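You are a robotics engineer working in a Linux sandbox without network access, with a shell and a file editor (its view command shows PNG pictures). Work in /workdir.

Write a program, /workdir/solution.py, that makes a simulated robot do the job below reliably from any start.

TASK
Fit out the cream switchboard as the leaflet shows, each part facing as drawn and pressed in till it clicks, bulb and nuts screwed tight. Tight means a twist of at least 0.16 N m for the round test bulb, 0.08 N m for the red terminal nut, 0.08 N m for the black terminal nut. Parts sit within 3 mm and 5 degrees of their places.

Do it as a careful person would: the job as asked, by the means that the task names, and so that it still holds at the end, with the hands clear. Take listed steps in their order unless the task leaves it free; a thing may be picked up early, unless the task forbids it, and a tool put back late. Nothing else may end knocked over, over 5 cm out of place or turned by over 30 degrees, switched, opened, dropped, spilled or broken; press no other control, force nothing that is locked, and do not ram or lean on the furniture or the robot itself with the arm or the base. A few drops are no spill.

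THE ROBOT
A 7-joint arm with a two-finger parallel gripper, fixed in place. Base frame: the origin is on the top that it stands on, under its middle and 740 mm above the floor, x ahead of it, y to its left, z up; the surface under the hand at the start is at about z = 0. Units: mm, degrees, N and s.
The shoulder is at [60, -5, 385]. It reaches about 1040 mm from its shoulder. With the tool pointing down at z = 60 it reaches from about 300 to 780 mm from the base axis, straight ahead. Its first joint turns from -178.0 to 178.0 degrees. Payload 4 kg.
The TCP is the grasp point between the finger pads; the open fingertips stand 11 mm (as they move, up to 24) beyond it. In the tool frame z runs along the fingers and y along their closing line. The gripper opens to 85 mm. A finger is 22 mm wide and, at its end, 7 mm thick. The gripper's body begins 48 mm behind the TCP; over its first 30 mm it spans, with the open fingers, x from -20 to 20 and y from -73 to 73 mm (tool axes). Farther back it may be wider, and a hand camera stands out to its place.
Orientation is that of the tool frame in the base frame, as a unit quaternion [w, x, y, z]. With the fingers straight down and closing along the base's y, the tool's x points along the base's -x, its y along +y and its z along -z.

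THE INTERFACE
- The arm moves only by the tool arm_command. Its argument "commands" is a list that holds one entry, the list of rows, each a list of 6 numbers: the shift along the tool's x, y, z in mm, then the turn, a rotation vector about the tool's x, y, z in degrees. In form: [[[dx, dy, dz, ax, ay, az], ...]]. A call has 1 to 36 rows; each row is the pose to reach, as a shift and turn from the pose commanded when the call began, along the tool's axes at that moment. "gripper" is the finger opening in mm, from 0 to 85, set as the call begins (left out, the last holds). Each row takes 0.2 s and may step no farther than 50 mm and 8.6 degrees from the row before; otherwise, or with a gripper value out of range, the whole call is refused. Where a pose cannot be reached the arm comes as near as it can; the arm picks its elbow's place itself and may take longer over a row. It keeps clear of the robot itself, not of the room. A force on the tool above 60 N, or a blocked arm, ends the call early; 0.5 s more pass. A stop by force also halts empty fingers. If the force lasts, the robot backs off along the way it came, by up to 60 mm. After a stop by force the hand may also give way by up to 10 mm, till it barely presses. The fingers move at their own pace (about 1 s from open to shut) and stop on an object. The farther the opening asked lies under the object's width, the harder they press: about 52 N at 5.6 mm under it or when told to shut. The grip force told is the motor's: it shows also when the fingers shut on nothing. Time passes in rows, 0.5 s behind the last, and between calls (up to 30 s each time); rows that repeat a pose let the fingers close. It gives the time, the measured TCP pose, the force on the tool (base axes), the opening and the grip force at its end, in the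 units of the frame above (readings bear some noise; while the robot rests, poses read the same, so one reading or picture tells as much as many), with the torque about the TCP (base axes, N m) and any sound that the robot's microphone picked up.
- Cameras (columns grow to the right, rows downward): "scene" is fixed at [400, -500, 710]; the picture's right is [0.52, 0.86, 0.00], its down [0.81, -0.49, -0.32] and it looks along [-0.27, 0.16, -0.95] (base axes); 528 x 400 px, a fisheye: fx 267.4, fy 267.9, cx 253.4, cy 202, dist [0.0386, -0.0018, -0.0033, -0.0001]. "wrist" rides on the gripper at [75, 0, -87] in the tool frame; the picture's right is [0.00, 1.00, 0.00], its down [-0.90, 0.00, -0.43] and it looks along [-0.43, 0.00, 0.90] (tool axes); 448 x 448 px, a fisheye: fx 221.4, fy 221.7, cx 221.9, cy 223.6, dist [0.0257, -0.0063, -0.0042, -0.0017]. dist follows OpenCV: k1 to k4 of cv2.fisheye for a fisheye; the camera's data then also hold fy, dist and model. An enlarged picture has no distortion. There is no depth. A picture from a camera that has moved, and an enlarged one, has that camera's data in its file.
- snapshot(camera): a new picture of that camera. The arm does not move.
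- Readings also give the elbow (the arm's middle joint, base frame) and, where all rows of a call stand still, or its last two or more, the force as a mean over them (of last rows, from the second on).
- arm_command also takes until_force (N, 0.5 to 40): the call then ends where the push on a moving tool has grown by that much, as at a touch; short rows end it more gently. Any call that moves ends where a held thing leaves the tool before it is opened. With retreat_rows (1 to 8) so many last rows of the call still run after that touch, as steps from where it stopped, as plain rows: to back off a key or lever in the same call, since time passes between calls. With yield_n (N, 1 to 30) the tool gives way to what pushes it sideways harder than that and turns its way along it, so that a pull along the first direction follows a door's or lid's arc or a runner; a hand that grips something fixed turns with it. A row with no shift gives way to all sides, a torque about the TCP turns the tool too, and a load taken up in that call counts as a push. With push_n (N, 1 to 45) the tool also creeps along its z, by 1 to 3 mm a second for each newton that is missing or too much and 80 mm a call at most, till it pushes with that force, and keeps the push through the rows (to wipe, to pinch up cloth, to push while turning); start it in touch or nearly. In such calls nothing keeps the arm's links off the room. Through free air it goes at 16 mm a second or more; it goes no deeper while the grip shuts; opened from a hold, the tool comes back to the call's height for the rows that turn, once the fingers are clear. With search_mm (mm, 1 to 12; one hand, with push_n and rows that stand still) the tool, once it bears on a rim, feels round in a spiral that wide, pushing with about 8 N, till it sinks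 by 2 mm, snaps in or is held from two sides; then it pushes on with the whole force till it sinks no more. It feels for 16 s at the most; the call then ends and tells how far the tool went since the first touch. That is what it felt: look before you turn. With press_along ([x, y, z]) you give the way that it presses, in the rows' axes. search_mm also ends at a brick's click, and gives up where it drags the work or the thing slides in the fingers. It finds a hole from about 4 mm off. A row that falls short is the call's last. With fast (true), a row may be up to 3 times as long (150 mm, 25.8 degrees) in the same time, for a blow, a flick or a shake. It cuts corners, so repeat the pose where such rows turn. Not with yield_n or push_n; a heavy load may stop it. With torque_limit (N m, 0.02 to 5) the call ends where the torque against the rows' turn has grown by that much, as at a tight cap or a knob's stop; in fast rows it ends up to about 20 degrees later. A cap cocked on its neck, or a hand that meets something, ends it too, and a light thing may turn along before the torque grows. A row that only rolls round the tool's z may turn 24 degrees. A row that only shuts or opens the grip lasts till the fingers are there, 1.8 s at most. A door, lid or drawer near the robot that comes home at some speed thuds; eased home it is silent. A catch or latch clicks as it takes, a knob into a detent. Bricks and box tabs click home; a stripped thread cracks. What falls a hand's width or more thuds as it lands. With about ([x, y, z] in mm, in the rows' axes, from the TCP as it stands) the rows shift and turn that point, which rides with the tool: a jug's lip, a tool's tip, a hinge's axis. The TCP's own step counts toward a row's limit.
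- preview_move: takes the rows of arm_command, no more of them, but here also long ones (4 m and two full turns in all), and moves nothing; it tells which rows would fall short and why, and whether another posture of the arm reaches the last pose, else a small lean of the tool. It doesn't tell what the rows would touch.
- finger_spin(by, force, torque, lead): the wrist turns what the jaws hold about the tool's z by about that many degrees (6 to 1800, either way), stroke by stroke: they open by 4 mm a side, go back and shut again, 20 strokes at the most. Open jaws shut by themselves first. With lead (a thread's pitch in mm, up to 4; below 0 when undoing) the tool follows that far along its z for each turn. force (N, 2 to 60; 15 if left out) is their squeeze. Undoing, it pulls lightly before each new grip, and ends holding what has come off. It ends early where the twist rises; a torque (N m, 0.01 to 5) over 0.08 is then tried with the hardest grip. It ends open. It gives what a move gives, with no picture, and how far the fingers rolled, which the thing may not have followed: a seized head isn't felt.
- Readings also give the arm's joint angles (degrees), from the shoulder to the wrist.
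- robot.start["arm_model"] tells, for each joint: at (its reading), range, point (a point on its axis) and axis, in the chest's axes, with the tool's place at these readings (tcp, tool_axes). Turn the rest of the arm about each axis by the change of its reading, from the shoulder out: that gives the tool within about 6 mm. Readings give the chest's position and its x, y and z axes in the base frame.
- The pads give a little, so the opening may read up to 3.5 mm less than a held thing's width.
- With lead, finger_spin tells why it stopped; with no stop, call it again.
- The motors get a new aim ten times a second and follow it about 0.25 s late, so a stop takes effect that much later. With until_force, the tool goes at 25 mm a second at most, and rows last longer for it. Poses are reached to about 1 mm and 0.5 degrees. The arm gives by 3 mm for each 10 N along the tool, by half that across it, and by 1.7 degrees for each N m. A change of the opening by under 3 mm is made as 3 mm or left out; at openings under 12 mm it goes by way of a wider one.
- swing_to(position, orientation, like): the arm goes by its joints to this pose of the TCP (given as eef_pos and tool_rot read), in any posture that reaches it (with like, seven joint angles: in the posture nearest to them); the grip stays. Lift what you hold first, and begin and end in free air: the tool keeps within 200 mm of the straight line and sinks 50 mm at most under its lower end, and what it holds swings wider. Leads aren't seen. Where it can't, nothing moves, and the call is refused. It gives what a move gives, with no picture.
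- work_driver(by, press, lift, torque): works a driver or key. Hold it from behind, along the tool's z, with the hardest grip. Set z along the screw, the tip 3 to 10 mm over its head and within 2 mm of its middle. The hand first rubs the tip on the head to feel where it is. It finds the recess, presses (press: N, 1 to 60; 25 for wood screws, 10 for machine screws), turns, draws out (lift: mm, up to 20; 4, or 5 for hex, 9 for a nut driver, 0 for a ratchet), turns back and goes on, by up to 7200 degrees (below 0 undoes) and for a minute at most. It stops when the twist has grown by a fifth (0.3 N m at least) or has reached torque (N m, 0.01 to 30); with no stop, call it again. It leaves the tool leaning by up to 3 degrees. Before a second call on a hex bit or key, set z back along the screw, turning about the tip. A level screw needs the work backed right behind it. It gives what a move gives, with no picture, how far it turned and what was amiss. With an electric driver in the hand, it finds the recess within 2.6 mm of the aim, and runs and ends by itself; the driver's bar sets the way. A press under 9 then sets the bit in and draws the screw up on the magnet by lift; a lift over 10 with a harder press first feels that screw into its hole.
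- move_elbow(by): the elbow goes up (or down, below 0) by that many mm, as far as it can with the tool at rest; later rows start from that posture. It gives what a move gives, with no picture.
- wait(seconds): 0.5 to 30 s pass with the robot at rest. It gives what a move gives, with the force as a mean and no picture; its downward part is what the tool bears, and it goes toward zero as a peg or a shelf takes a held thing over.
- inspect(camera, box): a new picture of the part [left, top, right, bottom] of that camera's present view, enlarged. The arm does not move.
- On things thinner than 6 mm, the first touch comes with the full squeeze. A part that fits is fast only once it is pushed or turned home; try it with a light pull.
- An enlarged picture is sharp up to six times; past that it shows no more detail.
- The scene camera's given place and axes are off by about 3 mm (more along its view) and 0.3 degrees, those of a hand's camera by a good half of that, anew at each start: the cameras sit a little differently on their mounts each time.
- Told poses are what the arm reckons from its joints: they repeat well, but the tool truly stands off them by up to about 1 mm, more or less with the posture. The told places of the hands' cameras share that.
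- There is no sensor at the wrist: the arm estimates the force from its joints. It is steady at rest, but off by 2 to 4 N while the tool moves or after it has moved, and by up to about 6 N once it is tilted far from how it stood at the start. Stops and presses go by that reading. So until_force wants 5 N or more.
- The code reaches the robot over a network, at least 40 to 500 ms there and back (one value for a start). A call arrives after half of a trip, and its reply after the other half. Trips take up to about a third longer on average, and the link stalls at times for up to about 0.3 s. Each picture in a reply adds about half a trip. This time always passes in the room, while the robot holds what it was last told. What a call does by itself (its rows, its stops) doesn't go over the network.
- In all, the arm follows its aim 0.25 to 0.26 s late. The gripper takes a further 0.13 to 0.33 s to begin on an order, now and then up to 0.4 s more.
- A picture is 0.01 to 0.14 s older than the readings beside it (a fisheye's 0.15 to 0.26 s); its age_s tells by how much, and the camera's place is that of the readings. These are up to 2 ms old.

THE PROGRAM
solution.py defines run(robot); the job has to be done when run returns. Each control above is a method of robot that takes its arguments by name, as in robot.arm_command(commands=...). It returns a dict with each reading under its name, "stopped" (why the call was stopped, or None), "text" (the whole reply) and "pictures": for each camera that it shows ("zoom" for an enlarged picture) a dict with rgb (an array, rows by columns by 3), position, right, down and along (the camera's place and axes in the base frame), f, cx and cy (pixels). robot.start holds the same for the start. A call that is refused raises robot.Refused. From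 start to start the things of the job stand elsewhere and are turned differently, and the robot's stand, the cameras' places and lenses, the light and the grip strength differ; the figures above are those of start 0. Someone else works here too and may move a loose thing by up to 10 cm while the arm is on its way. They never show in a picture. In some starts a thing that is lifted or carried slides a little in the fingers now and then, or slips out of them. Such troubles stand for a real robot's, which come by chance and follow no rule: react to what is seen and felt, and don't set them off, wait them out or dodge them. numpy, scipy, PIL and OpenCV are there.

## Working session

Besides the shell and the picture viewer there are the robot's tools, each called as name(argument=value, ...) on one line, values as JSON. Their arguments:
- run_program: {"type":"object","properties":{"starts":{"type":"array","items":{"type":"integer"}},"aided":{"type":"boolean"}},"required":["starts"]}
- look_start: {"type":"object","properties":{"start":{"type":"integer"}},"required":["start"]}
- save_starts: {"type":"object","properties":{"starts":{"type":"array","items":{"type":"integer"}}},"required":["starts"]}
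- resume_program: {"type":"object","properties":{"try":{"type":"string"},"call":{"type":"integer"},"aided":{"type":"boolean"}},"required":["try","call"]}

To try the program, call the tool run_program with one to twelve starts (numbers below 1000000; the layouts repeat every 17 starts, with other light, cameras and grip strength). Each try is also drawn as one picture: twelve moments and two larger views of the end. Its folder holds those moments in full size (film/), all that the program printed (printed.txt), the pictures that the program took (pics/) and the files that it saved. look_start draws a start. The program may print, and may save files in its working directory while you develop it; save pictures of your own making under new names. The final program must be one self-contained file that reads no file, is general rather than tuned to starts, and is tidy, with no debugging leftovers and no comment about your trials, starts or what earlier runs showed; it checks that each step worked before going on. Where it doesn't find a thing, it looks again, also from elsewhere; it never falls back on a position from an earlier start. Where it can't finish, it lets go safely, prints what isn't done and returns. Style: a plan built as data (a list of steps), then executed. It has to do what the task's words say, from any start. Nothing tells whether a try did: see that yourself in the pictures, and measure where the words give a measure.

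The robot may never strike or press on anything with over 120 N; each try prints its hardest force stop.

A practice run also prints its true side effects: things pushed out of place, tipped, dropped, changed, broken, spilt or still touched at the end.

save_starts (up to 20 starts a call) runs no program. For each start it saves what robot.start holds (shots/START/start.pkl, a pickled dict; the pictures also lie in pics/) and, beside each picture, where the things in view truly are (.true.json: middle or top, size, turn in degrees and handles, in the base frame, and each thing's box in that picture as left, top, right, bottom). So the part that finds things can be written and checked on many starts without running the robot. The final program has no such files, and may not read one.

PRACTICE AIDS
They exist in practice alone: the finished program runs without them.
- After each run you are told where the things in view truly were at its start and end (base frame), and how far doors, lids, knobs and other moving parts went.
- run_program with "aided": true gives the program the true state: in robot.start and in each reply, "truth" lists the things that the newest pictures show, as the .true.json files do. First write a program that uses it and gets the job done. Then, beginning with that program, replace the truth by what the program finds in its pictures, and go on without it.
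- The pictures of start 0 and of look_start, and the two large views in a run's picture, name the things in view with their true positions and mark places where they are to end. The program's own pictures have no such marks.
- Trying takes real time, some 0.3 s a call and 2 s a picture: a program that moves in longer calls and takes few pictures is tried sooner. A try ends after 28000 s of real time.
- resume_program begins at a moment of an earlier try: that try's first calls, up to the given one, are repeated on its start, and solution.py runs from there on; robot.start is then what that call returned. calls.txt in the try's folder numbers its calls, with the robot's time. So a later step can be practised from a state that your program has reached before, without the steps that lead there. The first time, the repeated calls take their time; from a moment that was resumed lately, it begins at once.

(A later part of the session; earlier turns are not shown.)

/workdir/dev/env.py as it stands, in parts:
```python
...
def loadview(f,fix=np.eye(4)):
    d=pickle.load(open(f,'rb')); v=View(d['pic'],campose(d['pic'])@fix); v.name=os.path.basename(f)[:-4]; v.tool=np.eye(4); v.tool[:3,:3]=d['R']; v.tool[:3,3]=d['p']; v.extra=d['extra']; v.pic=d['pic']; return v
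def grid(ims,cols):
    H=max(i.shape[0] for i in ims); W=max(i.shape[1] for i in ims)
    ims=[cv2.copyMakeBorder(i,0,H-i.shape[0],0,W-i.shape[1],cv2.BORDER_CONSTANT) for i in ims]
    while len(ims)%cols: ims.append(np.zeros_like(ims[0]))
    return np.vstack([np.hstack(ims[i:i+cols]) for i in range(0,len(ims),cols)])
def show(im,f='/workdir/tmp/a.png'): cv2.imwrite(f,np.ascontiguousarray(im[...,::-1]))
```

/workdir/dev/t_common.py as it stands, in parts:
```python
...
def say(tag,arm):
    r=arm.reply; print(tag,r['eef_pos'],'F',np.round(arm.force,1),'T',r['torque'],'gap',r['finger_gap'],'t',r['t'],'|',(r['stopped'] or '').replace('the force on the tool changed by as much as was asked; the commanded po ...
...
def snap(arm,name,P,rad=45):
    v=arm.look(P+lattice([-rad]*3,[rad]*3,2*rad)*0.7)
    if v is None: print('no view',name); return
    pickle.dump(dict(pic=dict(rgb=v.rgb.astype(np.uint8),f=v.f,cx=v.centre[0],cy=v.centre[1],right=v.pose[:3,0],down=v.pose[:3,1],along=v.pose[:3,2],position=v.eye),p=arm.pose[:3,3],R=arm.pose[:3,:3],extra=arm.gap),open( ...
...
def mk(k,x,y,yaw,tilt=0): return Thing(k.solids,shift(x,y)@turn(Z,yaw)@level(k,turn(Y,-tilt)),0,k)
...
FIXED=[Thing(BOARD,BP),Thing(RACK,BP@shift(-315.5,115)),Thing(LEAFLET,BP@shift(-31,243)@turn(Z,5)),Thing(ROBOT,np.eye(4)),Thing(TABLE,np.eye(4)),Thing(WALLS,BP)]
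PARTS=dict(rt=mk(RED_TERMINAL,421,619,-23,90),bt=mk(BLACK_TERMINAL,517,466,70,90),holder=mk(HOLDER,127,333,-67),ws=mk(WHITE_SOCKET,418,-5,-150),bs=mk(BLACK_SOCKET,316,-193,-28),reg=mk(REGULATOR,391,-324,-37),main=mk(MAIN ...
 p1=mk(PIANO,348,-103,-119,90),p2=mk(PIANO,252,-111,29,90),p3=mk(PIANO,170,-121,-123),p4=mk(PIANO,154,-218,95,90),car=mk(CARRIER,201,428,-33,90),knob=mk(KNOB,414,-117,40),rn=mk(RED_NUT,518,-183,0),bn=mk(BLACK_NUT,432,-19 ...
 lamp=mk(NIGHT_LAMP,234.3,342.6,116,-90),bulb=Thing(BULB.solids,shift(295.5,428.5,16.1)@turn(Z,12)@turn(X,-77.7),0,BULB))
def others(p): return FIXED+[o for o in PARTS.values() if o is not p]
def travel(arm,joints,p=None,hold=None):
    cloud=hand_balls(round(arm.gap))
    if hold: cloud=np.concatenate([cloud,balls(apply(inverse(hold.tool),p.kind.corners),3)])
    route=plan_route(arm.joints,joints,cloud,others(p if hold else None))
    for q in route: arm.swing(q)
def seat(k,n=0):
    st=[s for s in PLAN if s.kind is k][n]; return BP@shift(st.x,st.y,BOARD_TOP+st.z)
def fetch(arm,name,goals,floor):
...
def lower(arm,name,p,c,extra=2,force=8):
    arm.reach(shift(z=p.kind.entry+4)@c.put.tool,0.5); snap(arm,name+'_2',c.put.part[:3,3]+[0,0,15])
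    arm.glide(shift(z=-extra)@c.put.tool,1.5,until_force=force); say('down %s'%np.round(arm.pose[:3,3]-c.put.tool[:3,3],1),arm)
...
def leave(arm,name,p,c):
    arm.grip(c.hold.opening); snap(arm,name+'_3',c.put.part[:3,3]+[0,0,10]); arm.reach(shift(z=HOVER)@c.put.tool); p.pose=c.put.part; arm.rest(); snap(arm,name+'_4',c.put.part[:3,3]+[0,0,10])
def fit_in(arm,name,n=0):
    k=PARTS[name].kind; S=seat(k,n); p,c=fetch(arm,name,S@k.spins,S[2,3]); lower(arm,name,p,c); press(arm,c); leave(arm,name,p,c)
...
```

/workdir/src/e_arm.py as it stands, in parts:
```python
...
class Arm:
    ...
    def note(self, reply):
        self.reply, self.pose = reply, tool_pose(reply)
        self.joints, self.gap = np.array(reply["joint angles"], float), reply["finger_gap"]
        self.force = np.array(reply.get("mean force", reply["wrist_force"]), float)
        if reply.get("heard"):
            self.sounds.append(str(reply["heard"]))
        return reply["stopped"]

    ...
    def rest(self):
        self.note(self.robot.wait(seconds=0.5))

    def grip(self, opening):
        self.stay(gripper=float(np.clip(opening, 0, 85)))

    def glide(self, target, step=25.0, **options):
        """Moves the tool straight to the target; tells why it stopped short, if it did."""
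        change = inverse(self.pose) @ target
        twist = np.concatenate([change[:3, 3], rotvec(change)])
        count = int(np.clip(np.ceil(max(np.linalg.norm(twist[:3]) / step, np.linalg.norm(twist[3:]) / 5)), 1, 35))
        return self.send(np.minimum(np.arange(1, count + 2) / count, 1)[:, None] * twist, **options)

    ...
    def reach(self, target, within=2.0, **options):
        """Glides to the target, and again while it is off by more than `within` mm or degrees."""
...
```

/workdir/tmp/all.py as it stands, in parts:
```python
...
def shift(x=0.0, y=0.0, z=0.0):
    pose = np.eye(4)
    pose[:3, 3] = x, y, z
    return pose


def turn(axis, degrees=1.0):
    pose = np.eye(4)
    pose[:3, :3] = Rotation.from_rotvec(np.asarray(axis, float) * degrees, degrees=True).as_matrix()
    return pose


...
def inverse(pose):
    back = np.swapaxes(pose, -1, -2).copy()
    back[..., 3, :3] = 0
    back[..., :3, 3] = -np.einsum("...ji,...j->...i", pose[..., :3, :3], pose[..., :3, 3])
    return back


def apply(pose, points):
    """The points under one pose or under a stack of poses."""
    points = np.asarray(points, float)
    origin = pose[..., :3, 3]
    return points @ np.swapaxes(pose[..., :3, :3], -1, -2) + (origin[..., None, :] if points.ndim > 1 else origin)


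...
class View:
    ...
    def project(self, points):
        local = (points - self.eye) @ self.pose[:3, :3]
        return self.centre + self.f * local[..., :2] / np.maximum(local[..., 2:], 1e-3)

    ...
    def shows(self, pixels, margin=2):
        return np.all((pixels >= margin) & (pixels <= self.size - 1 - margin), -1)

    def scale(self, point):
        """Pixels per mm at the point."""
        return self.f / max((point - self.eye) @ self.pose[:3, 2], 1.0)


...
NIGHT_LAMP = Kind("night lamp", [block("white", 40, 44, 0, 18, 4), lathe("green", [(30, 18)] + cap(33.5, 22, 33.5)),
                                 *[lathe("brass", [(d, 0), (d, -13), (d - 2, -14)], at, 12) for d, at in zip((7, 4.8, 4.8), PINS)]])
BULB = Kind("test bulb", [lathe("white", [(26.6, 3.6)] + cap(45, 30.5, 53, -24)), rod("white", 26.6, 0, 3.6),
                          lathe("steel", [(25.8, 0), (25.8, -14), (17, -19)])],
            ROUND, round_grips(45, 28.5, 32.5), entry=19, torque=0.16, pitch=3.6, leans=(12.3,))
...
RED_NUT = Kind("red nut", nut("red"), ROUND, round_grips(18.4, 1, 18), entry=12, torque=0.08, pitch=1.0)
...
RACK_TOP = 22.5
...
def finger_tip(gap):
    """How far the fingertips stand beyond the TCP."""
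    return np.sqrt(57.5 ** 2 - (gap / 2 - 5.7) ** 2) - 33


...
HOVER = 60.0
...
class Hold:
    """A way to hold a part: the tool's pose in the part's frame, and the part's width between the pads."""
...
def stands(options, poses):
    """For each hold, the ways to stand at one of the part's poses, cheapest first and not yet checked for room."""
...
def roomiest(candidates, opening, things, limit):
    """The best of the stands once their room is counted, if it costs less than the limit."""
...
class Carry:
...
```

```bash
cd /workdir && cat dev/env.py dev/truthworld.py dev/t_common.py dev/t1.py dev/mk.sh dev/bundle.py dev/mont.py; cat dev/e6.py; ls runs runs/016_start0
```

```text
import sys,pickle,glob,os,time
sys.path.insert(0,'/workdir/dev')
_upto=os.environ.get('UPTO','z')
exec(compile(''.join(open(f).read() for f in sorted(glob.glob('/workdir/src/*.py')) if os.path.basename(f)[0]<=_upto),'/workdir/tmp/all.py','exec'))
open('/workdir/tmp/all.py','w').write(''.join(open(f).read() for f in sorted(glob.glob('/workdir/src/*.py')) if os.path.basename(f)[0]<=_upto))
def campose(p): 
    T=frame(p['right'],p['down'],p['along'],p['position']); U,_,Vt=np.linalg.svd(T[:3,:3]); T[:3,:3]=U@Vt; return T
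def loadview(f,fix=np.eye(4)):
    d=pickle.load(open(f,'rb')); v=View(d['pic'],campose(d['pic'])@fix); v.name=os.path.basename(f)[:-4]; v.tool=np.eye(4); v.tool[:3,:3]=d['R']; v.tool[:3,3]=d['p']; v.extra=d['extra']; v.pic=d['pic']; return v
def grid(ims,cols):
    H=max(i.shape[0] for i in ims); W=max(i.shape[1] for i in ims)
    ims=[cv2.copyMakeBorder(i,0,H-i.shape[0],0,W-i.shape[1],cv2.BORDER_CONSTANT) for i in ims]
    while len(ims)%cols: ims.append(np.zeros_like(ims[0]))
    return np.vstack([np.hstack(ims[i:i+cols]) for i in range(0,len(ims),cols)])
def show(im,f='/workdir/tmp/a.png'): cv2.imwrite(f,np.ascontiguousarray(im[...,::-1]))
from env import *
import json
NAMES={'fan regulator':REGULATOR,'black socket':BLACK_SOCKET,'white socket':WHITE_SOCKET,'bulb holder':HOLDER,'black terminal':BLACK_TERMINAL,'red terminal':RED_TERMINAL,'piano switch':PIANO,'pilot lamp':PILOT,'fuse base':FUSE_BASE,'main switch':MAIN,'green night lamp':NIGHT_LAMP,'round test bulb':BULB,'black terminal nut':BLACK_NUT,'red terminal nut':RED_NUT,'regulator knob':KNOB,'fuse carrier':CARRIER}
def true_pose(t):
    k=NAMES[t['name']]; return shift(*t['centre'][:2])@turn(Z,t['yaw'])@level(k,turn(Y,-t['tilt']))
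def level(k,R):
    R=R@shift(*-k.middle); return shift(z=-apply(R,k.corners)[:,2].min())@R
def truth(s):
    seen={}
    for f in glob.glob(f'/workdir/shots/{s}/pics/*.true.json'):
        for t in json.load(open(f))['things']: seen[tuple(t['centre'])]=t
    return [Thing(NAMES[t['name']].solids,true_pose(t),0,NAMES[t['name']]) for t in seen.values()]


import pickle
def say(tag,arm):
    r=arm.reply; print(tag,r['eef_pos'],'F',np.round(arm.force,1),'T',r['torque'],'gap',r['finger_gap'],'t',r['t'],'|',(r['stopped'] or '').replace('the force on the tool changed by as much as was asked; the commanded pose now lies on the row','FORCE')[:150],'|',{k:v for k,v in r.items() if k not in KEYS and not k.startswith('stopped')})
KEYS=('stopped','text','t','eef_pos','tool_rot','wrist_force','torque','finger_gap','finger_force','joint angles','elbow','pictures','truth','chest position','chest axes','mean force',"joints allow a turn about the tool's z of")
def snap(arm,name,P,rad=45):
    v=arm.look(P+lattice([-rad]*3,[rad]*3,2*rad)*0.7)
    if v is None: print('no view',name); return
    pickle.dump(dict(pic=dict(rgb=v.rgb.astype(np.uint8),f=v.f,cx=v.centre[0],cy=v.centre[1],right=v.pose[:3,0],down=v.pose[:3,1],along=v.pose[:3,2],position=v.eye),p=arm.pose[:3,3],R=arm.pose[:3,:3],extra=arm.gap),open(name+'.pkl','wb'))
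def level(k,R):
    R=R@shift(*-k.middle); return shift(z=-apply(R,k.corners)[:,2].min())@R
def mk(k,x,y,yaw,tilt=0): return Thing(k.solids,shift(x,y)@turn(Z,yaw)@level(k,turn(Y,-tilt)),0,k)
BP=shift(270,149.4)@turn(Z,270)
FIXED=[Thing(BOARD,BP),Thing(RACK,BP@shift(-315.5,115)),Thing(LEAFLET,BP@shift(-31,243)@turn(Z,5)),Thing(ROBOT,np.eye(4)),Thing(TABLE,np.eye(4)),Thing(WALLS,BP)]
PARTS=dict(rt=mk(RED_TERMINAL,421,619,-23,90),bt=mk(BLACK_TERMINAL,517,466,70,90),holder=mk(HOLDER,127,333,-67),ws=mk(WHITE_SOCKET,418,-5,-150),bs=mk(BLACK_SOCKET,316,-193,-28),reg=mk(REGULATOR,391,-324,-37),main=mk(MAIN,433,176,74),fuse=mk(FUSE_BASE,276,591,-38),pilot=mk(PILOT,440,248,22,90),
 p1=mk(PIANO,348,-103,-119,90),p2=mk(PIANO,252,-111,29,90),p3=mk(PIANO,170,-121,-123),p4=mk(PIANO,154,-218,95,90),car=mk(CARRIER,201,428,-33,90),knob=mk(KNOB,414,-117,40),rn=mk(RED_NUT,518,-183,0),bn=mk(BLACK_NUT,432,-191,0),
 lamp=mk(NIGHT_LAMP,234.3,342.6,116,-90),bulb=Thing(BULB.solids,shift(295.5,428.5,16.1)@turn(Z,12)@turn(X,-77.7),0,BULB))
def others(p): return FIXED+[o for o in PARTS.values() if o is not p]
def travel(arm,joints,p=None,hold=None):
    cloud=hand_balls(round(arm.gap))
    if hold: cloud=np.concatenate([cloud,balls(apply(inverse(hold.tool),p.kind.corners),3)])
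    route=plan_route(arm.joints,joints,cloud,others(p if hold else None))
    for q in route: arm.swing(q)
def seat(k,n=0):
    st=[s for s in PLAN if s.kind is k][n]; return BP@shift(st.x,st.y,BOARD_TOP+st.z)
def fetch(arm,name,goals,floor):
    p=PARTS[name]; c=plan_carry(p.kind,p.pose,goals,(p.floor if hasattr(p,'floor') else 0,floor),others(p),others(p))
    tl=lambda T:round(angle(T[:3,2],-Z)*(1 if T[2,0]>=0 else -1))
    print('==',name,'w%.0f hold %.1f pick %.1f (%d) put %.1f (%d)'%(c.hold.width,c.hold.cost,c.pick.cost,tl(c.pick.tool),c.put.cost,tl(c.put.tool)))
    arm.grip(c.hold.opening); travel(arm,c.pick.joints); arm.reach(shift(z=30)@c.pick.tool,0.6)
    if arm.glide(c.pick.tool,5,until_force=8): say('STOP',arm)
    arm.reach(c.pick.tool,0.6); arm.grip(c.hold.width-8); say('grip',arm)
    if name=='holder' and arm.gap<45:
        arm.grip(60); arm.reach(shift(z=HOVER)@c.pick.tool); p.pose=mk(HOLDER,70,368,-67).pose; return fetch(arm,name,goals,floor)
    arm.reach(shift(z=HOVER)@c.pick.tool); travel(arm,c.put.joints,p,c.hold); arm.rest(); snap(arm,name+'_1',(arm.pose@inverse(c.hold.tool))[:3,3]); return p,c
def lower(arm,name,p,c,extra=2,force=8):
    arm.reach(shift(z=p.kind.entry+4)@c.put.tool,0.5); snap(arm,name+'_2',c.put.part[:3,3]+[0,0,15])
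    arm.glide(shift(z=-extra)@c.put.tool,1.5,until_force=force); say('down %s'%np.round(arm.pose[:3,3]-c.put.tool[:3,3],1),arm)
def press(arm,c,levels=(15,25,35,45)):
    for n in levels:
        arm.stay(10,push_n=n,press_along=(arm.pose[:3,:3].T@-Z).tolist()); say('push%d %s'%(n,np.round(arm.pose[:3,3]-c.put.tool[:3,3],1)),arm)
        if arm.reply.get('heard'): break
def leave(arm,name,p,c):
    arm.grip(c.hold.opening); snap(arm,name+'_3',c.put.part[:3,3]+[0,0,10]); arm.reach(shift(z=HOVER)@c.put.tool); p.pose=c.put.part; arm.rest(); snap(arm,name+'_4',c.put.part[:3,3]+[0,0,10])
def fit_in(arm,name,n=0):
    k=PARTS[name].kind; S=seat(k,n); p,c=fetch(arm,name,S@k.spins,S[2,3]); lower(arm,name,p,c); press(arm,c); leave(arm,name,p,c)
def stand_up(arm,name,x,y):
    k=PARTS[name].kind; p,c=fetch(arm,name,np.array([shift(x,y)@turn(Z,a)@k.rests[0] for a in range(0,360,30)]),0)
    arm.reach(shift(z=5)@c.put.tool,0.5); arm.glide(shift(z=-3)@c.put.tool,1,until_force=5); say('set %s'%np.round(arm.pose[:3,3]-c.put.tool[:3,3],1),arm); leave(arm,name+'s',p,c)
def into_rack(arm,name,x,z):
    k=PARTS[name].kind; S=FIXED[1].pose@shift(x,0,z); p,c=fetch(arm,name,S@k.spins,RACK_TOP); lower(arm,name+'r',p,c,10,5); c.put.part=arm.pose@inverse(c.hold.tool); c.put.part=shift(z=c.put.part[2,3]-z)@S; c.put.tool=arm.pose; leave(arm,name+'r',p,c); p.floor=RACK_TOP

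_hop=Arm.hop
def hop(self,j):
    t=self.reply['t']; a=self.joints; _hop(self,j); dt=self.reply['t']-t; dq=np.abs(j-a).max()
    if dt>dq/20+2 or np.abs(self.joints-j).max()>6: print('HOP',a.round(),j.round(),self.joints.round(),'dq %.0f dt %.1f'%(dq,dt))
Arm.hop=hop
def run(robot):
    arm=Arm(robot)
    for n in ('reg','ws','holder'): PARTS[n].pose=seat(PARTS[n].kind)
    jobs=[lambda:into_rack(arm,'bt',25,RACK_TOP),lambda:fit_in(arm,'bt'),lambda:fit_in(arm,'rt'),lambda:stand_up(arm,'p1',380,-100),lambda:fit_in(arm,'p1'),lambda:fit_in(arm,'fuse'),lambda:fit_in(arm,'knob'),lambda:fit_in(arm,'car'),lambda:fit_in(arm,'lamp')]
    for j in jobs:
        try: j()
        except Exception as e:
            print('FAILED',repr(e)); arm.grip(min(arm.gap+9,85)); arm.glide(shift(z=60)@arm.pose)
#!/bin/bash
cd /workdir; cat src/*.py "$@" > solution.py; python3 -c "import ast;ast.parse(open('solution.py').read())"
"""dev: fit model dimensions / poses / mount to edges"""
from common import *
from scipy.optimize import least_squares
def topo(solids,T,v,spacing=5,blockers=()):
    eye=apply(inverse(T),v.eye); out=[]
    for k,s in enumerate(solids):
        uv=v.project(apply(T,s.points)); h=cv2.convexHull(uv.astype(np.float32),returnPoints=False)[:,0]; h2=np.roll(h,-1)
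        L=np.linalg.norm(uv[h2]-uv[h],axis=1); c=np.r_[0,np.cumsum(L)]; at=np.arange(spacing/2,min(c[-1],20000),spacing)
        e=np.searchsorted(c,at,'right')-1; t=(at-c[e])/L[e]
        a,b=s.points[h[e]],s.points[h2[e]]; N=unit(np.cross(b-a,a-eye)); N*=np.sign(np.sum(N*(a-s.points.mean(0)),1))[:,None]
        P=a+t[:,None]*(b-a)+s.bevel*N; W=apply(T,P); p=v.project(W)
        tan=unit(uv[h2[e]]-uv[h[e]]); n=np.c_[tan[:,1],-tan[:,0]]; n*=np.sign(np.sum(n*(p-uv.mean(0)),1))[:,None]
        others=solids[:k]+solids[k+1:]; D=np.linalg.norm(P-eye,axis=1)
        ok=v.shows(p,6)&((cast(others,eye,P-eye)[0]-1)*D>-0.4)
        if len(blockers): ok&=cast(blockers,v.eye,W-v.eye)[0]>1
        beh=cast(others,eye,P+0.6*N-eye)[1]; ok&=np.array([j<0 or others[j].paint!=s.paint for j in beh],bool)
        out.append((h[e][ok],h2[e][ok],t[ok],N[ok],p[ok],n[ok]))
    return out
def pts(solids,tp): return np.concatenate([s.points[i]+t[:,None]*(s.points[j]-s.points[i])+s.bevel*N for s,(i,j,t,N,_,_) in zip(solids,tp)])
def measure(v,p,n,reach):
    s=np.arange(-reach-2,reach+2.01,0.5); tan=np.c_[-n[:,1],n[:,0]]
    prof=np.mean([sample(v.smooth,(p+k*tan)[:,None]+s[None,:,None]*n[:,None]) for k in (-1.5,0,1.5)],0)
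    g=np.linalg.norm(prof[:,4:]-prof[:,:-4],axis=2); s=s[2:-2]
    pk=(g>=np.roll(g,1,1))&(g>np.roll(g,-1,1)); pk[:,[0,-1]]=False
    k=np.argmax(g*pk*np.exp(-0.5*(s/(reach*0.6))**2),1).clip(1,len(s)-2); r=np.arange(len(p))
    a,b,c=g[r,k-1],g[r,k],g[r,k+1]; off=s[k]+0.25*(a-c)/np.minimum(a-2*b+c,-1e-6)
    return off.clip(-reach,reach),(b/(b+15))*pk[r,k]*(b>5)
def bundle(make,P,free,items,dofs,reaches=(8,5,3,2),blockers=(),mount=None,freemount=False,verbose=True):
    """items: list of [T, views]; dofs: indices of twist; mount: twist in camera frame"""
    P=dict(P); mount=np.zeros(6) if mount is None else mount.copy()
    for T,vs in items:
        for v in vs:
            if not hasattr(v,'told'): v.told=v.pose.copy()
    def setm(m):
        M=shift(*m[:3])@turn(m[3:])
        for T,vs in items:
            for v in vs: v.pose=v.told@M
    for reach in reaches:
        setm(mount); S=make(P); obs=[]
        for ii,(T,vs) in enumerate(items):
            for v in vs:
                tp=topo(S,T,v,blockers=blockers); p=np.concatenate([t[4] for t in tp]); n=np.concatenate([t[5] for t in tp])
                if len(p)<3: continue
                off,w=measure(v,p,n,reach); obs.append((ii,v,tp,p+off[:,None]*n,n,w))
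        nf,nd=len(free),len(dofs)
        def unpack(x):
            Q=dict(P); 
            for k,d in zip(free,x): Q[k]=P[k]+d
            Ts=[]
            for ii,(T,_) in enumerate(items):
                tw=np.zeros(6); tw[dofs]=x[nf+ii*nd:nf+ii*nd+nd]; Ts.append(moved(T,tw,T[:3,3]))
            return Q,Ts,mount+(x[-6:] if freemount else 0)
        cache={}
        def res(x,split=False):
            Q,Ts,m=unpack(x); key=tuple(x[:nf])
            if key not in cache: cache[key]=make(Q)
            S2=cache[key]; setm(m)
            r=[w*np.sum((v.project(apply(Ts[ii],pts(S2,tp)))-p)*n,1) for ii,v,tp,p,n,w in obs]
            return r if split else np.concatenate(r+[x*0.3])
        x=least_squares(res,np.zeros(nf+nd*len(items)+6*freemount),loss='cauchy',f_scale=reach/5,max_nfev=12,x_scale=1.0,diff_step=None).x
        r=res(x,True); P,Ts,mount=unpack(x)
        for it,T in zip(items,Ts): it[0]=T
    setm(mount)
    if verbose: print({k:round(float(P[k]),2) for k in free},'med',np.round([np.median(np.abs(a)) for a in r],2))
    return P,mount
def overlay(solids,T,v,scale=1.0,blockers=()):
    im=cv2.resize(v.rgb.astype(np.uint8),None,fx=scale,fy=scale,interpolation=cv2.INTER_CUBIC)
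    for t in topo(solids,T,v,4,blockers):
        for p in t[4]:
            q=np.round((p+0.5)*scale-0.5).astype(int); im[q[1],q[0]]=(0,255,0)
    return im
import sys,cv2,pickle,numpy as np
def load(f):
    if f.endswith('.pkl'): return np.ascontiguousarray(pickle.load(open(f,'rb'))['pic']['rgb'][:,:,::-1])
    return cv2.imread(f)
def mont(files,out,cols=3,scale=1.0,rot=False,label=True):
    ims=[]
    for f in files:
        im=load(f)
        if rot: im=np.ascontiguousarray(im[::-1,::-1])
        im=cv2.resize(im,None,fx=scale,fy=scale,interpolation=cv2.INTER_CUBIC if scale>=1 else cv2.INTER_AREA)
        if label: cv2.putText(im,f.split('/')[-1].rsplit('.',1)[0],(3,14),0,0.45,(0,255,255),1)
        ims.append(im)
    H=max(i.shape[0] for i in ims); W=max(i.shape[1] for i in ims)
    ims=[cv2.copyMakeBorder(i,0,H-i.shape[0],0,W-i.shape[1],cv2.BORDER_CONSTANT) for i in ims]
    while len(ims)%cols: ims.append(np.zeros_like(ims[0]))
    cv2.imwrite(out,np.vstack([np.hstack(ims[i:i+cols]) for i in range(0,len(ims),cols)]))
if __name__=='__main__':
    out,cols,scale=sys.argv[1],int(sys.argv[2]),float(sys.argv[3])
    mont(sys.argv[4:],out,cols,abs(scale),scale<0)
import cv2
HOLES=[(x,-54,w,45.2) for x,w in zip((-122,-71,-27,13,51,89,127),(31.2,25.2)+(18.2,)*5)]+[(x,40,43.2,43.2) for x in (-72,-6,58,122)]+[(-135,y,15.2,15.2) for y in (16,66)]
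def findboard(pic):
    g=np.arange(-360,361,4.); G=np.stack(np.meshgrid(g+290,g+50),-1); P=np.c_[G.reshape(-1,2),np.full(G.size//2,45.)]
    uv=fish(pic,P).astype(np.float32).reshape(G.shape); im=cv2.remap(pic['rgb'][...,0].astype(np.float32),uv[...,0],uv[...,1],cv2.INTER_LINEAR)
    t=np.arange(-200,201,4.); Tg=np.stack(np.meshgrid(t,t),-1); best=(-1,)
    for a in range(0,360,3):
        L=Tg@Rz(a)[:2,:2]; top=(np.abs(L)<[160,95]).all(-1); ring=(np.abs(L)<[175,110]).all(-1)
        for x,y,w,l in HOLES: top&=~(np.abs(L-[x,y])<[w/2,l/2]).all(-1)
        r=cv2.matchTemplate(im,top.astype(np.float32),cv2.TM_CCOEFF_NORMED,mask=ring.astype(np.float32)); r[~np.isfinite(r)]=0
        i,j=np.unravel_index(r.argmax(),r.shape)
        if r[i,j]>best[0]: best=(r[i,j],a,G[i+50,j+50])
    return best
def station(xy,z=560):
    d=np.array(xy)-[60,0]; r=np.linalg.norm(d); az=np.degrees(np.arctan2(d[1],d[0])); c=np.r_[[60,0]+d/r*np.clip(r,300,560),z]
    R=Rz(az+180)@DOWN@Ry(10); return c-R@[75,0,-87],R
def tile(a,name,P,half,Rb):
    C=np.array([[i*half,j*half,0] for i in (-1,0,1) for j in (-1,0,1)])@Rb.T+P; uv=fish(a.cam(),C)
    a.zoom(name,np.clip(np.r_[uv.min(0),uv.max(0)],0,447))
def run(robot):
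    global print
    pr=print; print=lambda *a,**k:None
    a=A(robot); a.init()
    a.go(a.p*[1,1,0]+[0,0,440],a.R)
    a.swing(*station([380,50])); a.last=robot.wait(seconds=0.5)
    r=a.zat('over',[290,50,45],280); sc,an,c=findboard(r['pictures']['zoom']); pr(round(sc,2),an,c)
    Rb=Rz(an); W=lambda x,y:np.r_[c,0]+Rb@[x,y,0]
    for i,(x,y) in enumerate([(-20,215),(-400,215),(-400,-165),(-20,-165),(360,215),(360,-165)]):
        if a.swing(*station(W(x,y)[:2])) is None: pr('no',i); continue
        a.last=robot.wait(seconds=0.5)
        for j,(dx,dy) in enumerate([(-1,-1),(1,-1),(-1,1),(1,1)]): tile(a,'t%d_%d'%(i,j),W(x+95*dx,y+95*dy),130,Rb)
        if i==0: tile(a,'leaf',W(0,300)+[0,0,100],230,Rb)
    pickle.dump((an,c),open('board.pk','wb'))
runs:
002_start0
003_start0
004_start0
005_start0
006_start0
007_start0
008_start0
008_start9
009_start1
009_start10
009_start11
009_start12
009_start13
009_start2
009_start3
009_start4
009_start5
009_start6
009_start7
009_start8
010_start0
011_start0
012_start0
013_start0
014_start0
015_start0
016_start0

runs/016_start0:
calls.txt
car_1.pkl
car_2.pkl
car_3.pkl
car_4.pkl
film
film.png
fuse_1.pkl
fuse_2.pkl
fuse_3.pkl
fuse_4.pkl
knob_1.pkl
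knob_2.pkl
knob_3.pkl
knob_4.pkl
lamp_1.pkl
lamp_2.pkl
lamp_3.pkl
lamp_4.pkl
p1_1.pkl
p1_2.pkl
p1_3.pkl
p1_4.pkl
p1s_3.pkl
p1s_4.pkl
pics
printed.txt
rt_1.pkl
rt_2.pkl
rt_3.pkl
rt_4.pkl
solution.py
```

```bash
cd /workdir && R=runs/016_start0; python3 dev/mont.py tmp/a.png 4 0.8 $R/lamp_{1,2,3,4}.pkl $R/rt_{1,2,3,4}.pkl $R/knob_{1,2,3,4}.pkl && tail -30 $R/printed.txt | cut -c1-220; tail -25 $R/calls.txt | cut -c1-120
```

```text
HOP [ -6.  13.   1. 105. -49.  32.  12.] [-17.   0.   0. 100.   0.  80.   6.] [-11.  -0.   6. 100.   0.  80.   6.] dq 49 dt 3.3
set [-0.  -0.7  0.7] [394.0, -100.7, 32.8] F [ 2.2  1.5 -0.1] T [0.0, 0.12, 0.28] gap 54.0 t 230.3 | stopped in row 8: FORCE's line, as far along as the tool got | {}
== p1 w23 hold 3.9 pick 0.5 (-24) put 1.7 (-24)
grip [380.3, -89.7, 43.4] F [1.2 0.4 2.2] T [0.08, 0.1, -0.02] gap 22.8 t 247.4 |  | {}
down [0.3 0.3 1.8] [226.7, 22.7, 75.7] F [1.3 0.8 1.2] T [-0.09, 0.08, 0.16] gap 22.8 t 263.3 | stopped in row 13: FORCE's line, as far along as the tool got | {}
push15 [0.1 0.4 1.6] [226.5, 22.8, 75.5] F [ 2.   0.9 13.8] T [-0.13, 0.14, 0.17] gap 22.8 t 265.9 |  | {}
push25 [0.2 0.5 1.4] [226.6, 22.9, 75.3] F [ 3.   0.7 24. ] T [-0.13, 0.19, 0.18] gap 22.8 t 268.4 |  | {}
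push35 [0.4 0.8 0.1] [226.8, 23.2, 74.0] F [ 3.5  2.  33.7] T [-0.06, 0.13, 0.12] gap 22.8 t 271.0 |  | {'heard': 'snap'}
== fuse w58 hold 1.9 pick 0.1 (-12) put 0.7 (-12)
grip [273.7, 592.8, 39.1] F [ 0.1  1.9 -0.3] T [-0.25, -0.07, -0.13] gap 58.1 t 291.0 |  | {}
down [0.2 0.5 1.8] [216.2, 223.6, 71.2] F [0.2 1.2 1.7] T [-0.01, 0.03, 0.09] gap 58.1 t 304.3 | stopped in row 15: FORCE's line, as far along as the tool got | {}
push15 [0.3 0.6 1.5] [216.3, 223.7, 70.9] F [-0.2  0.2 13.8] T [-0.1, 0.04, 0.06] gap 58.1 t 306.8 |  | {}
push25 [0.  0.6 0.5] [216.0, 223.7, 69.9] F [ 0.1 -0.6 23.2] T [-0.03, 0.23, 0.11] gap 58.1 t 309.4 |  | {'heard': 'snap'}
== knob w24 hold 2.6 pick 0.5 (-12) put 0.7 (-12)
grip [415.5, -112.3, 31.8] F [0.8 0.2 0. ] T [-0.07, 0.08, -0.06] gap 24.3 t 329.2 |  | {}
down [0.3 0.4 1.4] [312.8, 23.5, 90.3] F [0.4 2.2 1.2] T [-0.31, -0.05, 0.07] gap 24.3 t 343.1 | stopped in row 13: FORCE's line, as far along as the tool got | {}
push15 [0.2 0.6 0.3] [312.7, 23.7, 89.2] F [ 0.1  1.3 13.4] T [-0.19, 0.08, 0.36] gap 24.3 t 345.7 |  | {'heard': 'snap'}
== car w46 hold 3.3 pick 2.1 (60) put 1.0 (-30)
grip [181.7, 440.8, 23.3] F [-2.5 -0.1 -0.3] T [-0.03, -0.45, 0.19] gap 46.0 t 378.0 |  | {}
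HOP [ 100.   76.   -0.   68. -140.  -87.   26.] [ 89.  64.  -0.  83. -89. -40.  21.] [ 89.  64.  -0.  83. -89. -40.  21.] dq 51 dt 4.9
down [-0.3  0.7  5.5] [215.7, 234.4, 92.1] F [-1.  -0.2  0.3] T [0.11, -0.21, 0.1] gap 46.0 t 400.6 | stopped in row 9: FORCE's line, as far along as the tool got | {}
push15 [-0.2  0.9  0.6] [215.8, 234.6, 87.2] F [-1.3  0.7 11.7] T [-0.25, -0.07, 0.16] gap 46.0 t 403.3 |  | {'heard': 'snap'}
== lamp w44 hold 2.7 pick 1.3 (60) put 0.9 (-30)
HOP [ 67.  42.  -1. 112.  14.  55.  11.] [ 73.  51.  -1.  98. -42.   5.  14.] [ 72.  51.  -2.  97. -35.   5.   8.] dq 56 dt 4.1
grip [226.7, 358.9, 31.5] F [-3.2  0.3  0.3] T [0.1, -0.4, 0.37] gap 44.1 t 429.9 |  | {}
down [-0.1  0.4 14.8] [309.9, 167.1, 104.4] F [-0.7  1.   1.4] T [0.13, -0.28, 0.04] gap 44.1 t 451.8 | stopped in row 6: FORCE's line, as far along as the tool got | {}
push15 [ 0.   0.5 14.7] [310.0, 167.2, 104.3] F [-1.8  0.5 13.8] T [0.0, -0.2, 0.02] gap 44.1 t 454.3 |  | {}
push25 [ 0.   0.7 14.7] [310.0, 167.4, 104.3] F [-2.7  0.1 24.3] T [-0.09, -0.16, 0.02] gap 44.1 t 456.9 |  | {}
push35 [ 0.   0.9 14.7] [310.0, 167.6, 104.3] F [-3.6 -0.3 34.3] T [-0.21, -0.11, 0.02] gap 44.1 t 459.4 |  | {}
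push45 [ 0.2  0.  13.8] [310.2, 166.7, 103.4] F [-4.1 -0.8 43.9] T [-0.25, -0.05, 0.04] gap 44.1 t 462.0 |  | {}
274 429.9 s arm_command
275 431.3 s arm_command
276 435.3 s swing_to
277 437.5 s swing_to
278 439.7 s swing_to
279 443.6 s swing_to
280 444.7 s swing_to
281 445.8 s wait
282 445.9 s inspect
283 447.0 s arm_command
284 448.0 s arm_command
285 448.9 s arm_command
286 449.9 s arm_command
287 449.9 s inspect
288 451.8 s arm_command
289 454.3 s arm_command
290 456.9 s arm_command
291 459.4 s arm_command
292 462.0 s arm_command
293 463.7 s arm_command
294 463.7 s inspect
295 464.9 s arm_command
296 465.8 s arm_command
297 466.9 s wait
298 466.9 s inspect
```

View /workdir/tmp/a.png

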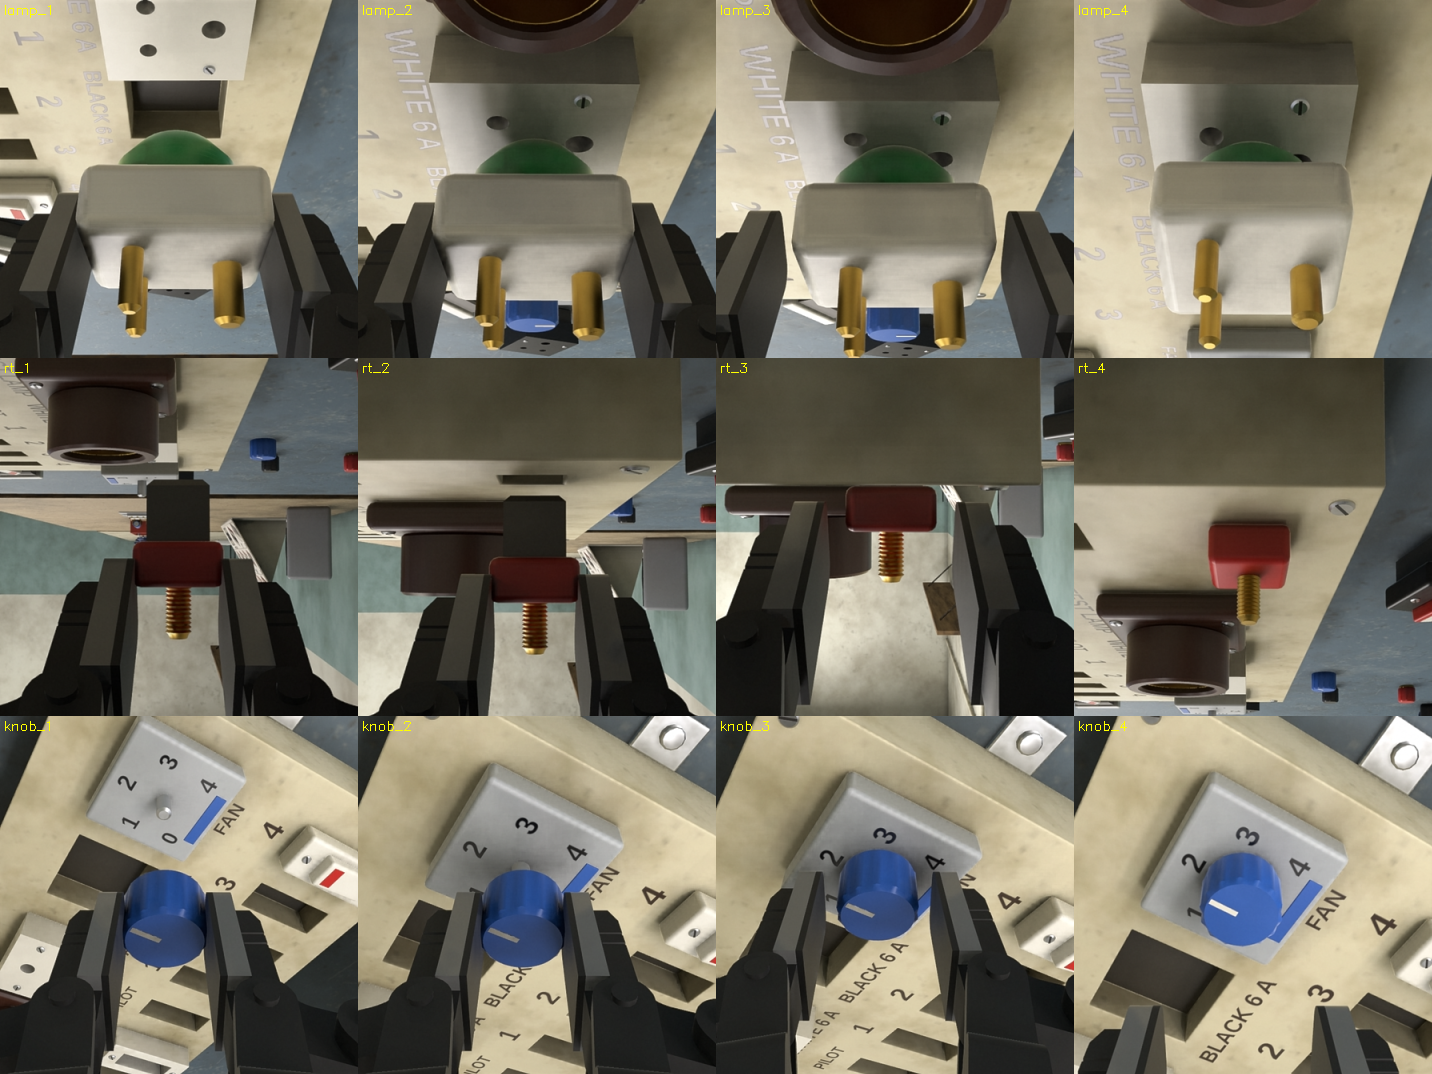

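```bash
cd /workdir && export OMP_NUM_THREADS=1 OPENBLAS_NUM_THREADS=1; awk '$2>400 && $2<412' runs/016_start0/calls.txt; ls runs/007_start0 runs/005_start0 | tr '\n' ' '
cat > dev/chk.py <<'E'
from env import *
exec(open('/workdir/dev/t_common.py').read().split('_hop=')[0])
def outline(v,th,im):
    for s in th.solids:
        h=cv2.convexHull(v.project(apply(th.pose,s.points)).astype(np.float32)); cv2.polylines(im,[h.astype(np.int32)],True,(0,255,0),1)
PARTS['lamp']=mk(NIGHT_LAMP,234.3,342.6,116,90)
ims=[]
for n in ('lamp','bulb'):
    th=PARTS[n]; c=apply(th.pose,th.kind.middle); vs=[loadview(f) for f in glob.glob('/workdir/runs/00[457]_start0/*.pkl')]
    vs=[v for v in vs if 'dist' not in v.pic and v.shows(v.project(c),90)]; vs.sort(key=lambda v:-v.scale(c))
    for v in vs[:3]:
        im=v.rgb.astype(np.uint8).copy(); outline(v,th,im); ims.append(im)
show(grid(ims,3))
E
cd dev && python3 chk.py
```

```text
256 400.6 s arm_command
257 403.3 s arm_command
258 404.9 s arm_command
259 404.9 s inspect
260 406.3 s arm_command
261 407.4 s arm_command
262 408.4 s wait
263 408.5 s inspect
264 409.5 s arm_command
runs/005_start0: calls.txt film film.png hand0.pkl hand1.pkl hand2.pkl hand3.pkl l2.pkl l2a.pkl l2b.pkl l3.pkl l3a.pkl l4.pkl l4a.pkl l4b.pkl l5.pkl l6.pkl l6a.pkl l6b.pkl p00_rnut.pkl p01_bnut.pkl p02_knob.pkl p03_green.pkl p04_carrier.pkl p05_bulb.pkl p06_rack.pkl pics printed.txt solution.py  runs/007_start0: b_B-90_55_0.pkl b_B-90_55_1.pkl b_B-90_90_0.pkl b_B-90_90_1.pkl b_B0_60_0.pkl b_B0_60_1.pkl b_B0_90_0.pkl b_B0_90_1.pkl b_B180_90_0.pkl b_B180_90_1.pkl b_B90_55_0.pkl b_B90_55_1.pkl b_B90_90_0.pkl b_B90_90_1.pkl calls.txt f_B-90_55.pkl f_B-90_90.pkl f_B0_60.pkl f_B0_90.pkl f_B180_90.pkl f_B90_55.pkl f_B90_90.pkl f_L-90_45.pkl f_L0_50.pkl f_L160_45.pkl f_R-160_45.pkl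 f_R-90_40.pkl f_R0_45.pkl f_R90_45.pkl film film.png g_0.pkl g_20.pkl g_40.pkl g_60.pkl g_85.pkl m_black_socket4_R-160_45.pkl m_black_socket4_R-90_40.pkl m_black_socket4_R0_45.pkl m_black_socket4_R90_45.pkl m_black_terminal1_L-90_45.pkl m_black_terminal1_L160_45.pkl m_bnut_R-160_45.pkl m_bnut_R-90_40.pkl m_bnut_R0_45.pkl m_bnut_R90_45.pkl m_bulb_L-90_45.pkl m_bulb_L0_50.pkl m_bulb_L160_45.pkl m_bulb_holder2_L0_50.pkl m_bulb_holder2_L160_45.pkl m_fan_regulator5_R-160_45.pkl m_fan_regulator5_R-90_40.pkl m_fan_regulator5_R0_45.pkl m_fan_regulator5_R90_45.pkl m_fuse_base7_L-90_45.pkl m_fuse_base7_L0_50.pkl m_fuse_base7_L160_45.pkl m_fuse_carrier13_L-90_45.pkl m_fuse_carrier13_L0_50.pkl m_fuse_carrier13_L160_45.pkl m_green_L-90_45.pkl m_green_L0_50.pkl m_green_L160_45.pkl m_main_switch6_B-90_55.pkl m_main_switch6_B-90_90.pkl m_main_switch6_B0_60.pkl m_main_switch6_B0_90.pkl m_main_switch6_B180_90.pkl m_main_switch6_B90_55.pkl m_main_switch6_B90_90.pkl m_piano_switch10_R-160_45.pkl m_piano_switch10_R-90_40.pkl m_piano_switch10_R0_45.pkl m_piano_switch10_R90_45.pkl m_piano_switch11_R-160_45.pkl m_piano_switch11_R-90_40.pkl m_piano_switch11_R0_45.pkl m_piano_switch11_R90_45.pkl m_piano_switch12_R-90_40.pkl m_piano_switch12_R0_45.pkl m_piano_switch12_R90_45.pkl m_piano_switch9_R-160_45.pkl m_piano_switch9_R-90_40.pkl m_piano_switch9_R0_45.pkl m_piano_switch9_R90_45.pkl m_pilot_lamp8_B-90_55.pkl m_pilot_lamp8_B-90_90.pkl m_pilot_lamp8_B0_60.pkl m_pilot_lamp8_B0_90.pkl m_pilot_lamp8_B180_90.pkl m_pilot_lamp8_B90_55.pkl m_pilot_lamp8_B90_90.pkl m_rack_L-90_45.pkl m_rack_L0_50.pkl m_rack_L160_45.pkl m_red_terminal0_L-90_45.pkl m_red_terminal0_L0_50.pkl m_red_terminal0_L160_45.pkl m_red_terminal_nut15_R-160_45.pkl m_red_terminal_nut15_R-90_40.pkl m_red_terminal_nut15_R0_45.pkl m_red_terminal_nut15_R90_45.pkl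 m_regulator_knob14_R-160_45.pkl m_regulator_knob14_R-90_40.pkl m_regulator_knob14_R0_45.pkl m_regulator_knob14_R90_45.pkl m_white_socket3_R-160_45.pkl m_white_socket3_R-90_40.pkl m_white_socket3_R0_45.pkl m_white_socket3_R90_45.pkl pics printed.txt solution.py 
```

View /workdir/tmp/a.png

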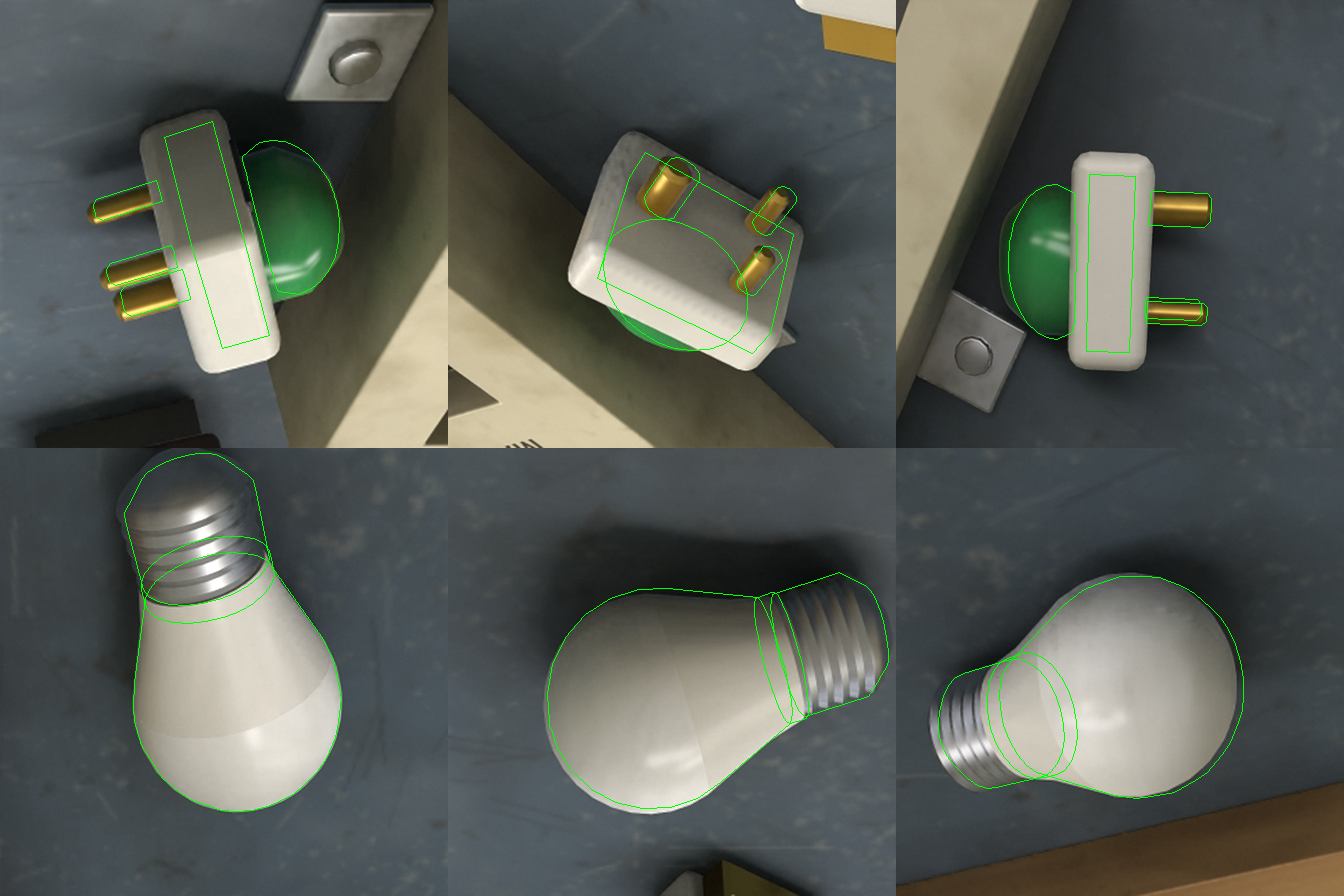

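```bash
cd /workdir && sed -i 's/lamp=mk(NIGHT_LAMP,234.3,342.6,116,-90)/lamp=mk(NIGHT_LAMP,234.3,342.6,116,90)/' dev/t_common.py && cat > dev/t3.py <<'E'
def axial(arm,name,goal,floor):
    p=PARTS[name]; k=p.kind; g=k.grips[0]; top=g.patch[:,1]
    z={'bulb':30.5-7,'rn':3,'bn':3}[name]+finger_tip(g.width)
    hs=[Hold(shift(z=z)@turn(Y,180),g.width,1)]
    pick=roomiest(stands(hs,p.pose@k.spins)[0],hs[0].opening,others(p),20); put=roomiest(stands(hs,goal@k.spins)[0],hs[0].opening,others(p),20)
    c=Carry(hs[0],pick,put,0); print('==',name,round(pick.cost,1),round(put.cost,1))
    arm.grip(c.hold.opening); travel(arm,c.pick.joints); arm.reach(shift(z=30)@c.pick.tool,0.6)
    if arm.glide(c.pick.tool,5,until_force=8): say('STOP',arm)
    arm.reach(c.pick.tool,0.6); arm.grip(c.hold.width-3); say('grip',arm)
    arm.reach(shift(z=HOVER)@c.pick.tool); travel(arm,c.put.joints,p,c.hold); arm.rest(); snap(arm,name+'_1',(arm.pose@inverse(c.hold.tool))[:3,3]+[0,0,10]); return p,c
def spin(arm,c,**kw):
    arm.note(arm.robot.finger_spin(**kw)); say('spin %s'%np.round(arm.pose[:3,3]-c.put.tool[:3,3],1),arm); print('   ',arm.reply['text'][-330:].replace('\n',' | '))
def run(robot):
    arm=Arm(robot)
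    for n in ('reg','ws','holder','rt','p1','fuse','knob','car'): PARTS[n].pose=seat(PARTS[n].kind)
    def bulb():
        S=FIXED[1].pose@shift(-75,0,RACK_TOP); p,c=fetch(arm,'bulb',S@BULB.spins,RACK_TOP); lower(arm,'bulbr',p,c,10,5)
        dz=(arm.pose@inverse(c.hold.tool))[2,3]-RACK_TOP; c.put.part=shift(z=dz)@S; c.put.tool=arm.pose; leave(arm,'bulbr',p,c)
        p,c=axial(arm,'bulb',seat(BULB),0); lower(arm,'bulb',p,c,5,5); snap(arm,'bulb_3',c.put.part[:3,3]+[0,0,10])
        spin(arm,c,by=720,lead=3.6,torque=0.2); snap(arm,'bulb_4',c.put.part[:3,3]+[0,0,10]); spin(arm,c,by=1440,lead=3.6,torque=0.2)
        arm.reach(shift(z=HOVER)@arm.pose); p.pose=c.put.part
    def nut():
        p,c=axial(arm,'rn',seat(RED_NUT),0); lower(arm,'rn',p,c,3,5); snap(arm,'rn_3',c.put.part[:3,3]+[0,0,10])
        spin(arm,c,by=720,lead=1,torque=0.11); snap(arm,'rn_4',c.put.part[:3,3]+[0,0,10]); spin(arm,c,by=1800,lead=1,torque=0.11)
        arm.reach(shift(z=HOVER)@arm.pose); p.pose=c.put.part
    for j in [lambda:fit_in(arm,'lamp'),bulb,nut]:
        try: j()
        except Exception as e:
            print('FAILED',repr(e)); arm.grip(min(arm.gap+9,85)); arm.glide(shift(z=60)@arm.pose)
E
dev/mk.sh dev/t_common.py dev/t3.py
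```

```text
(no output)
```

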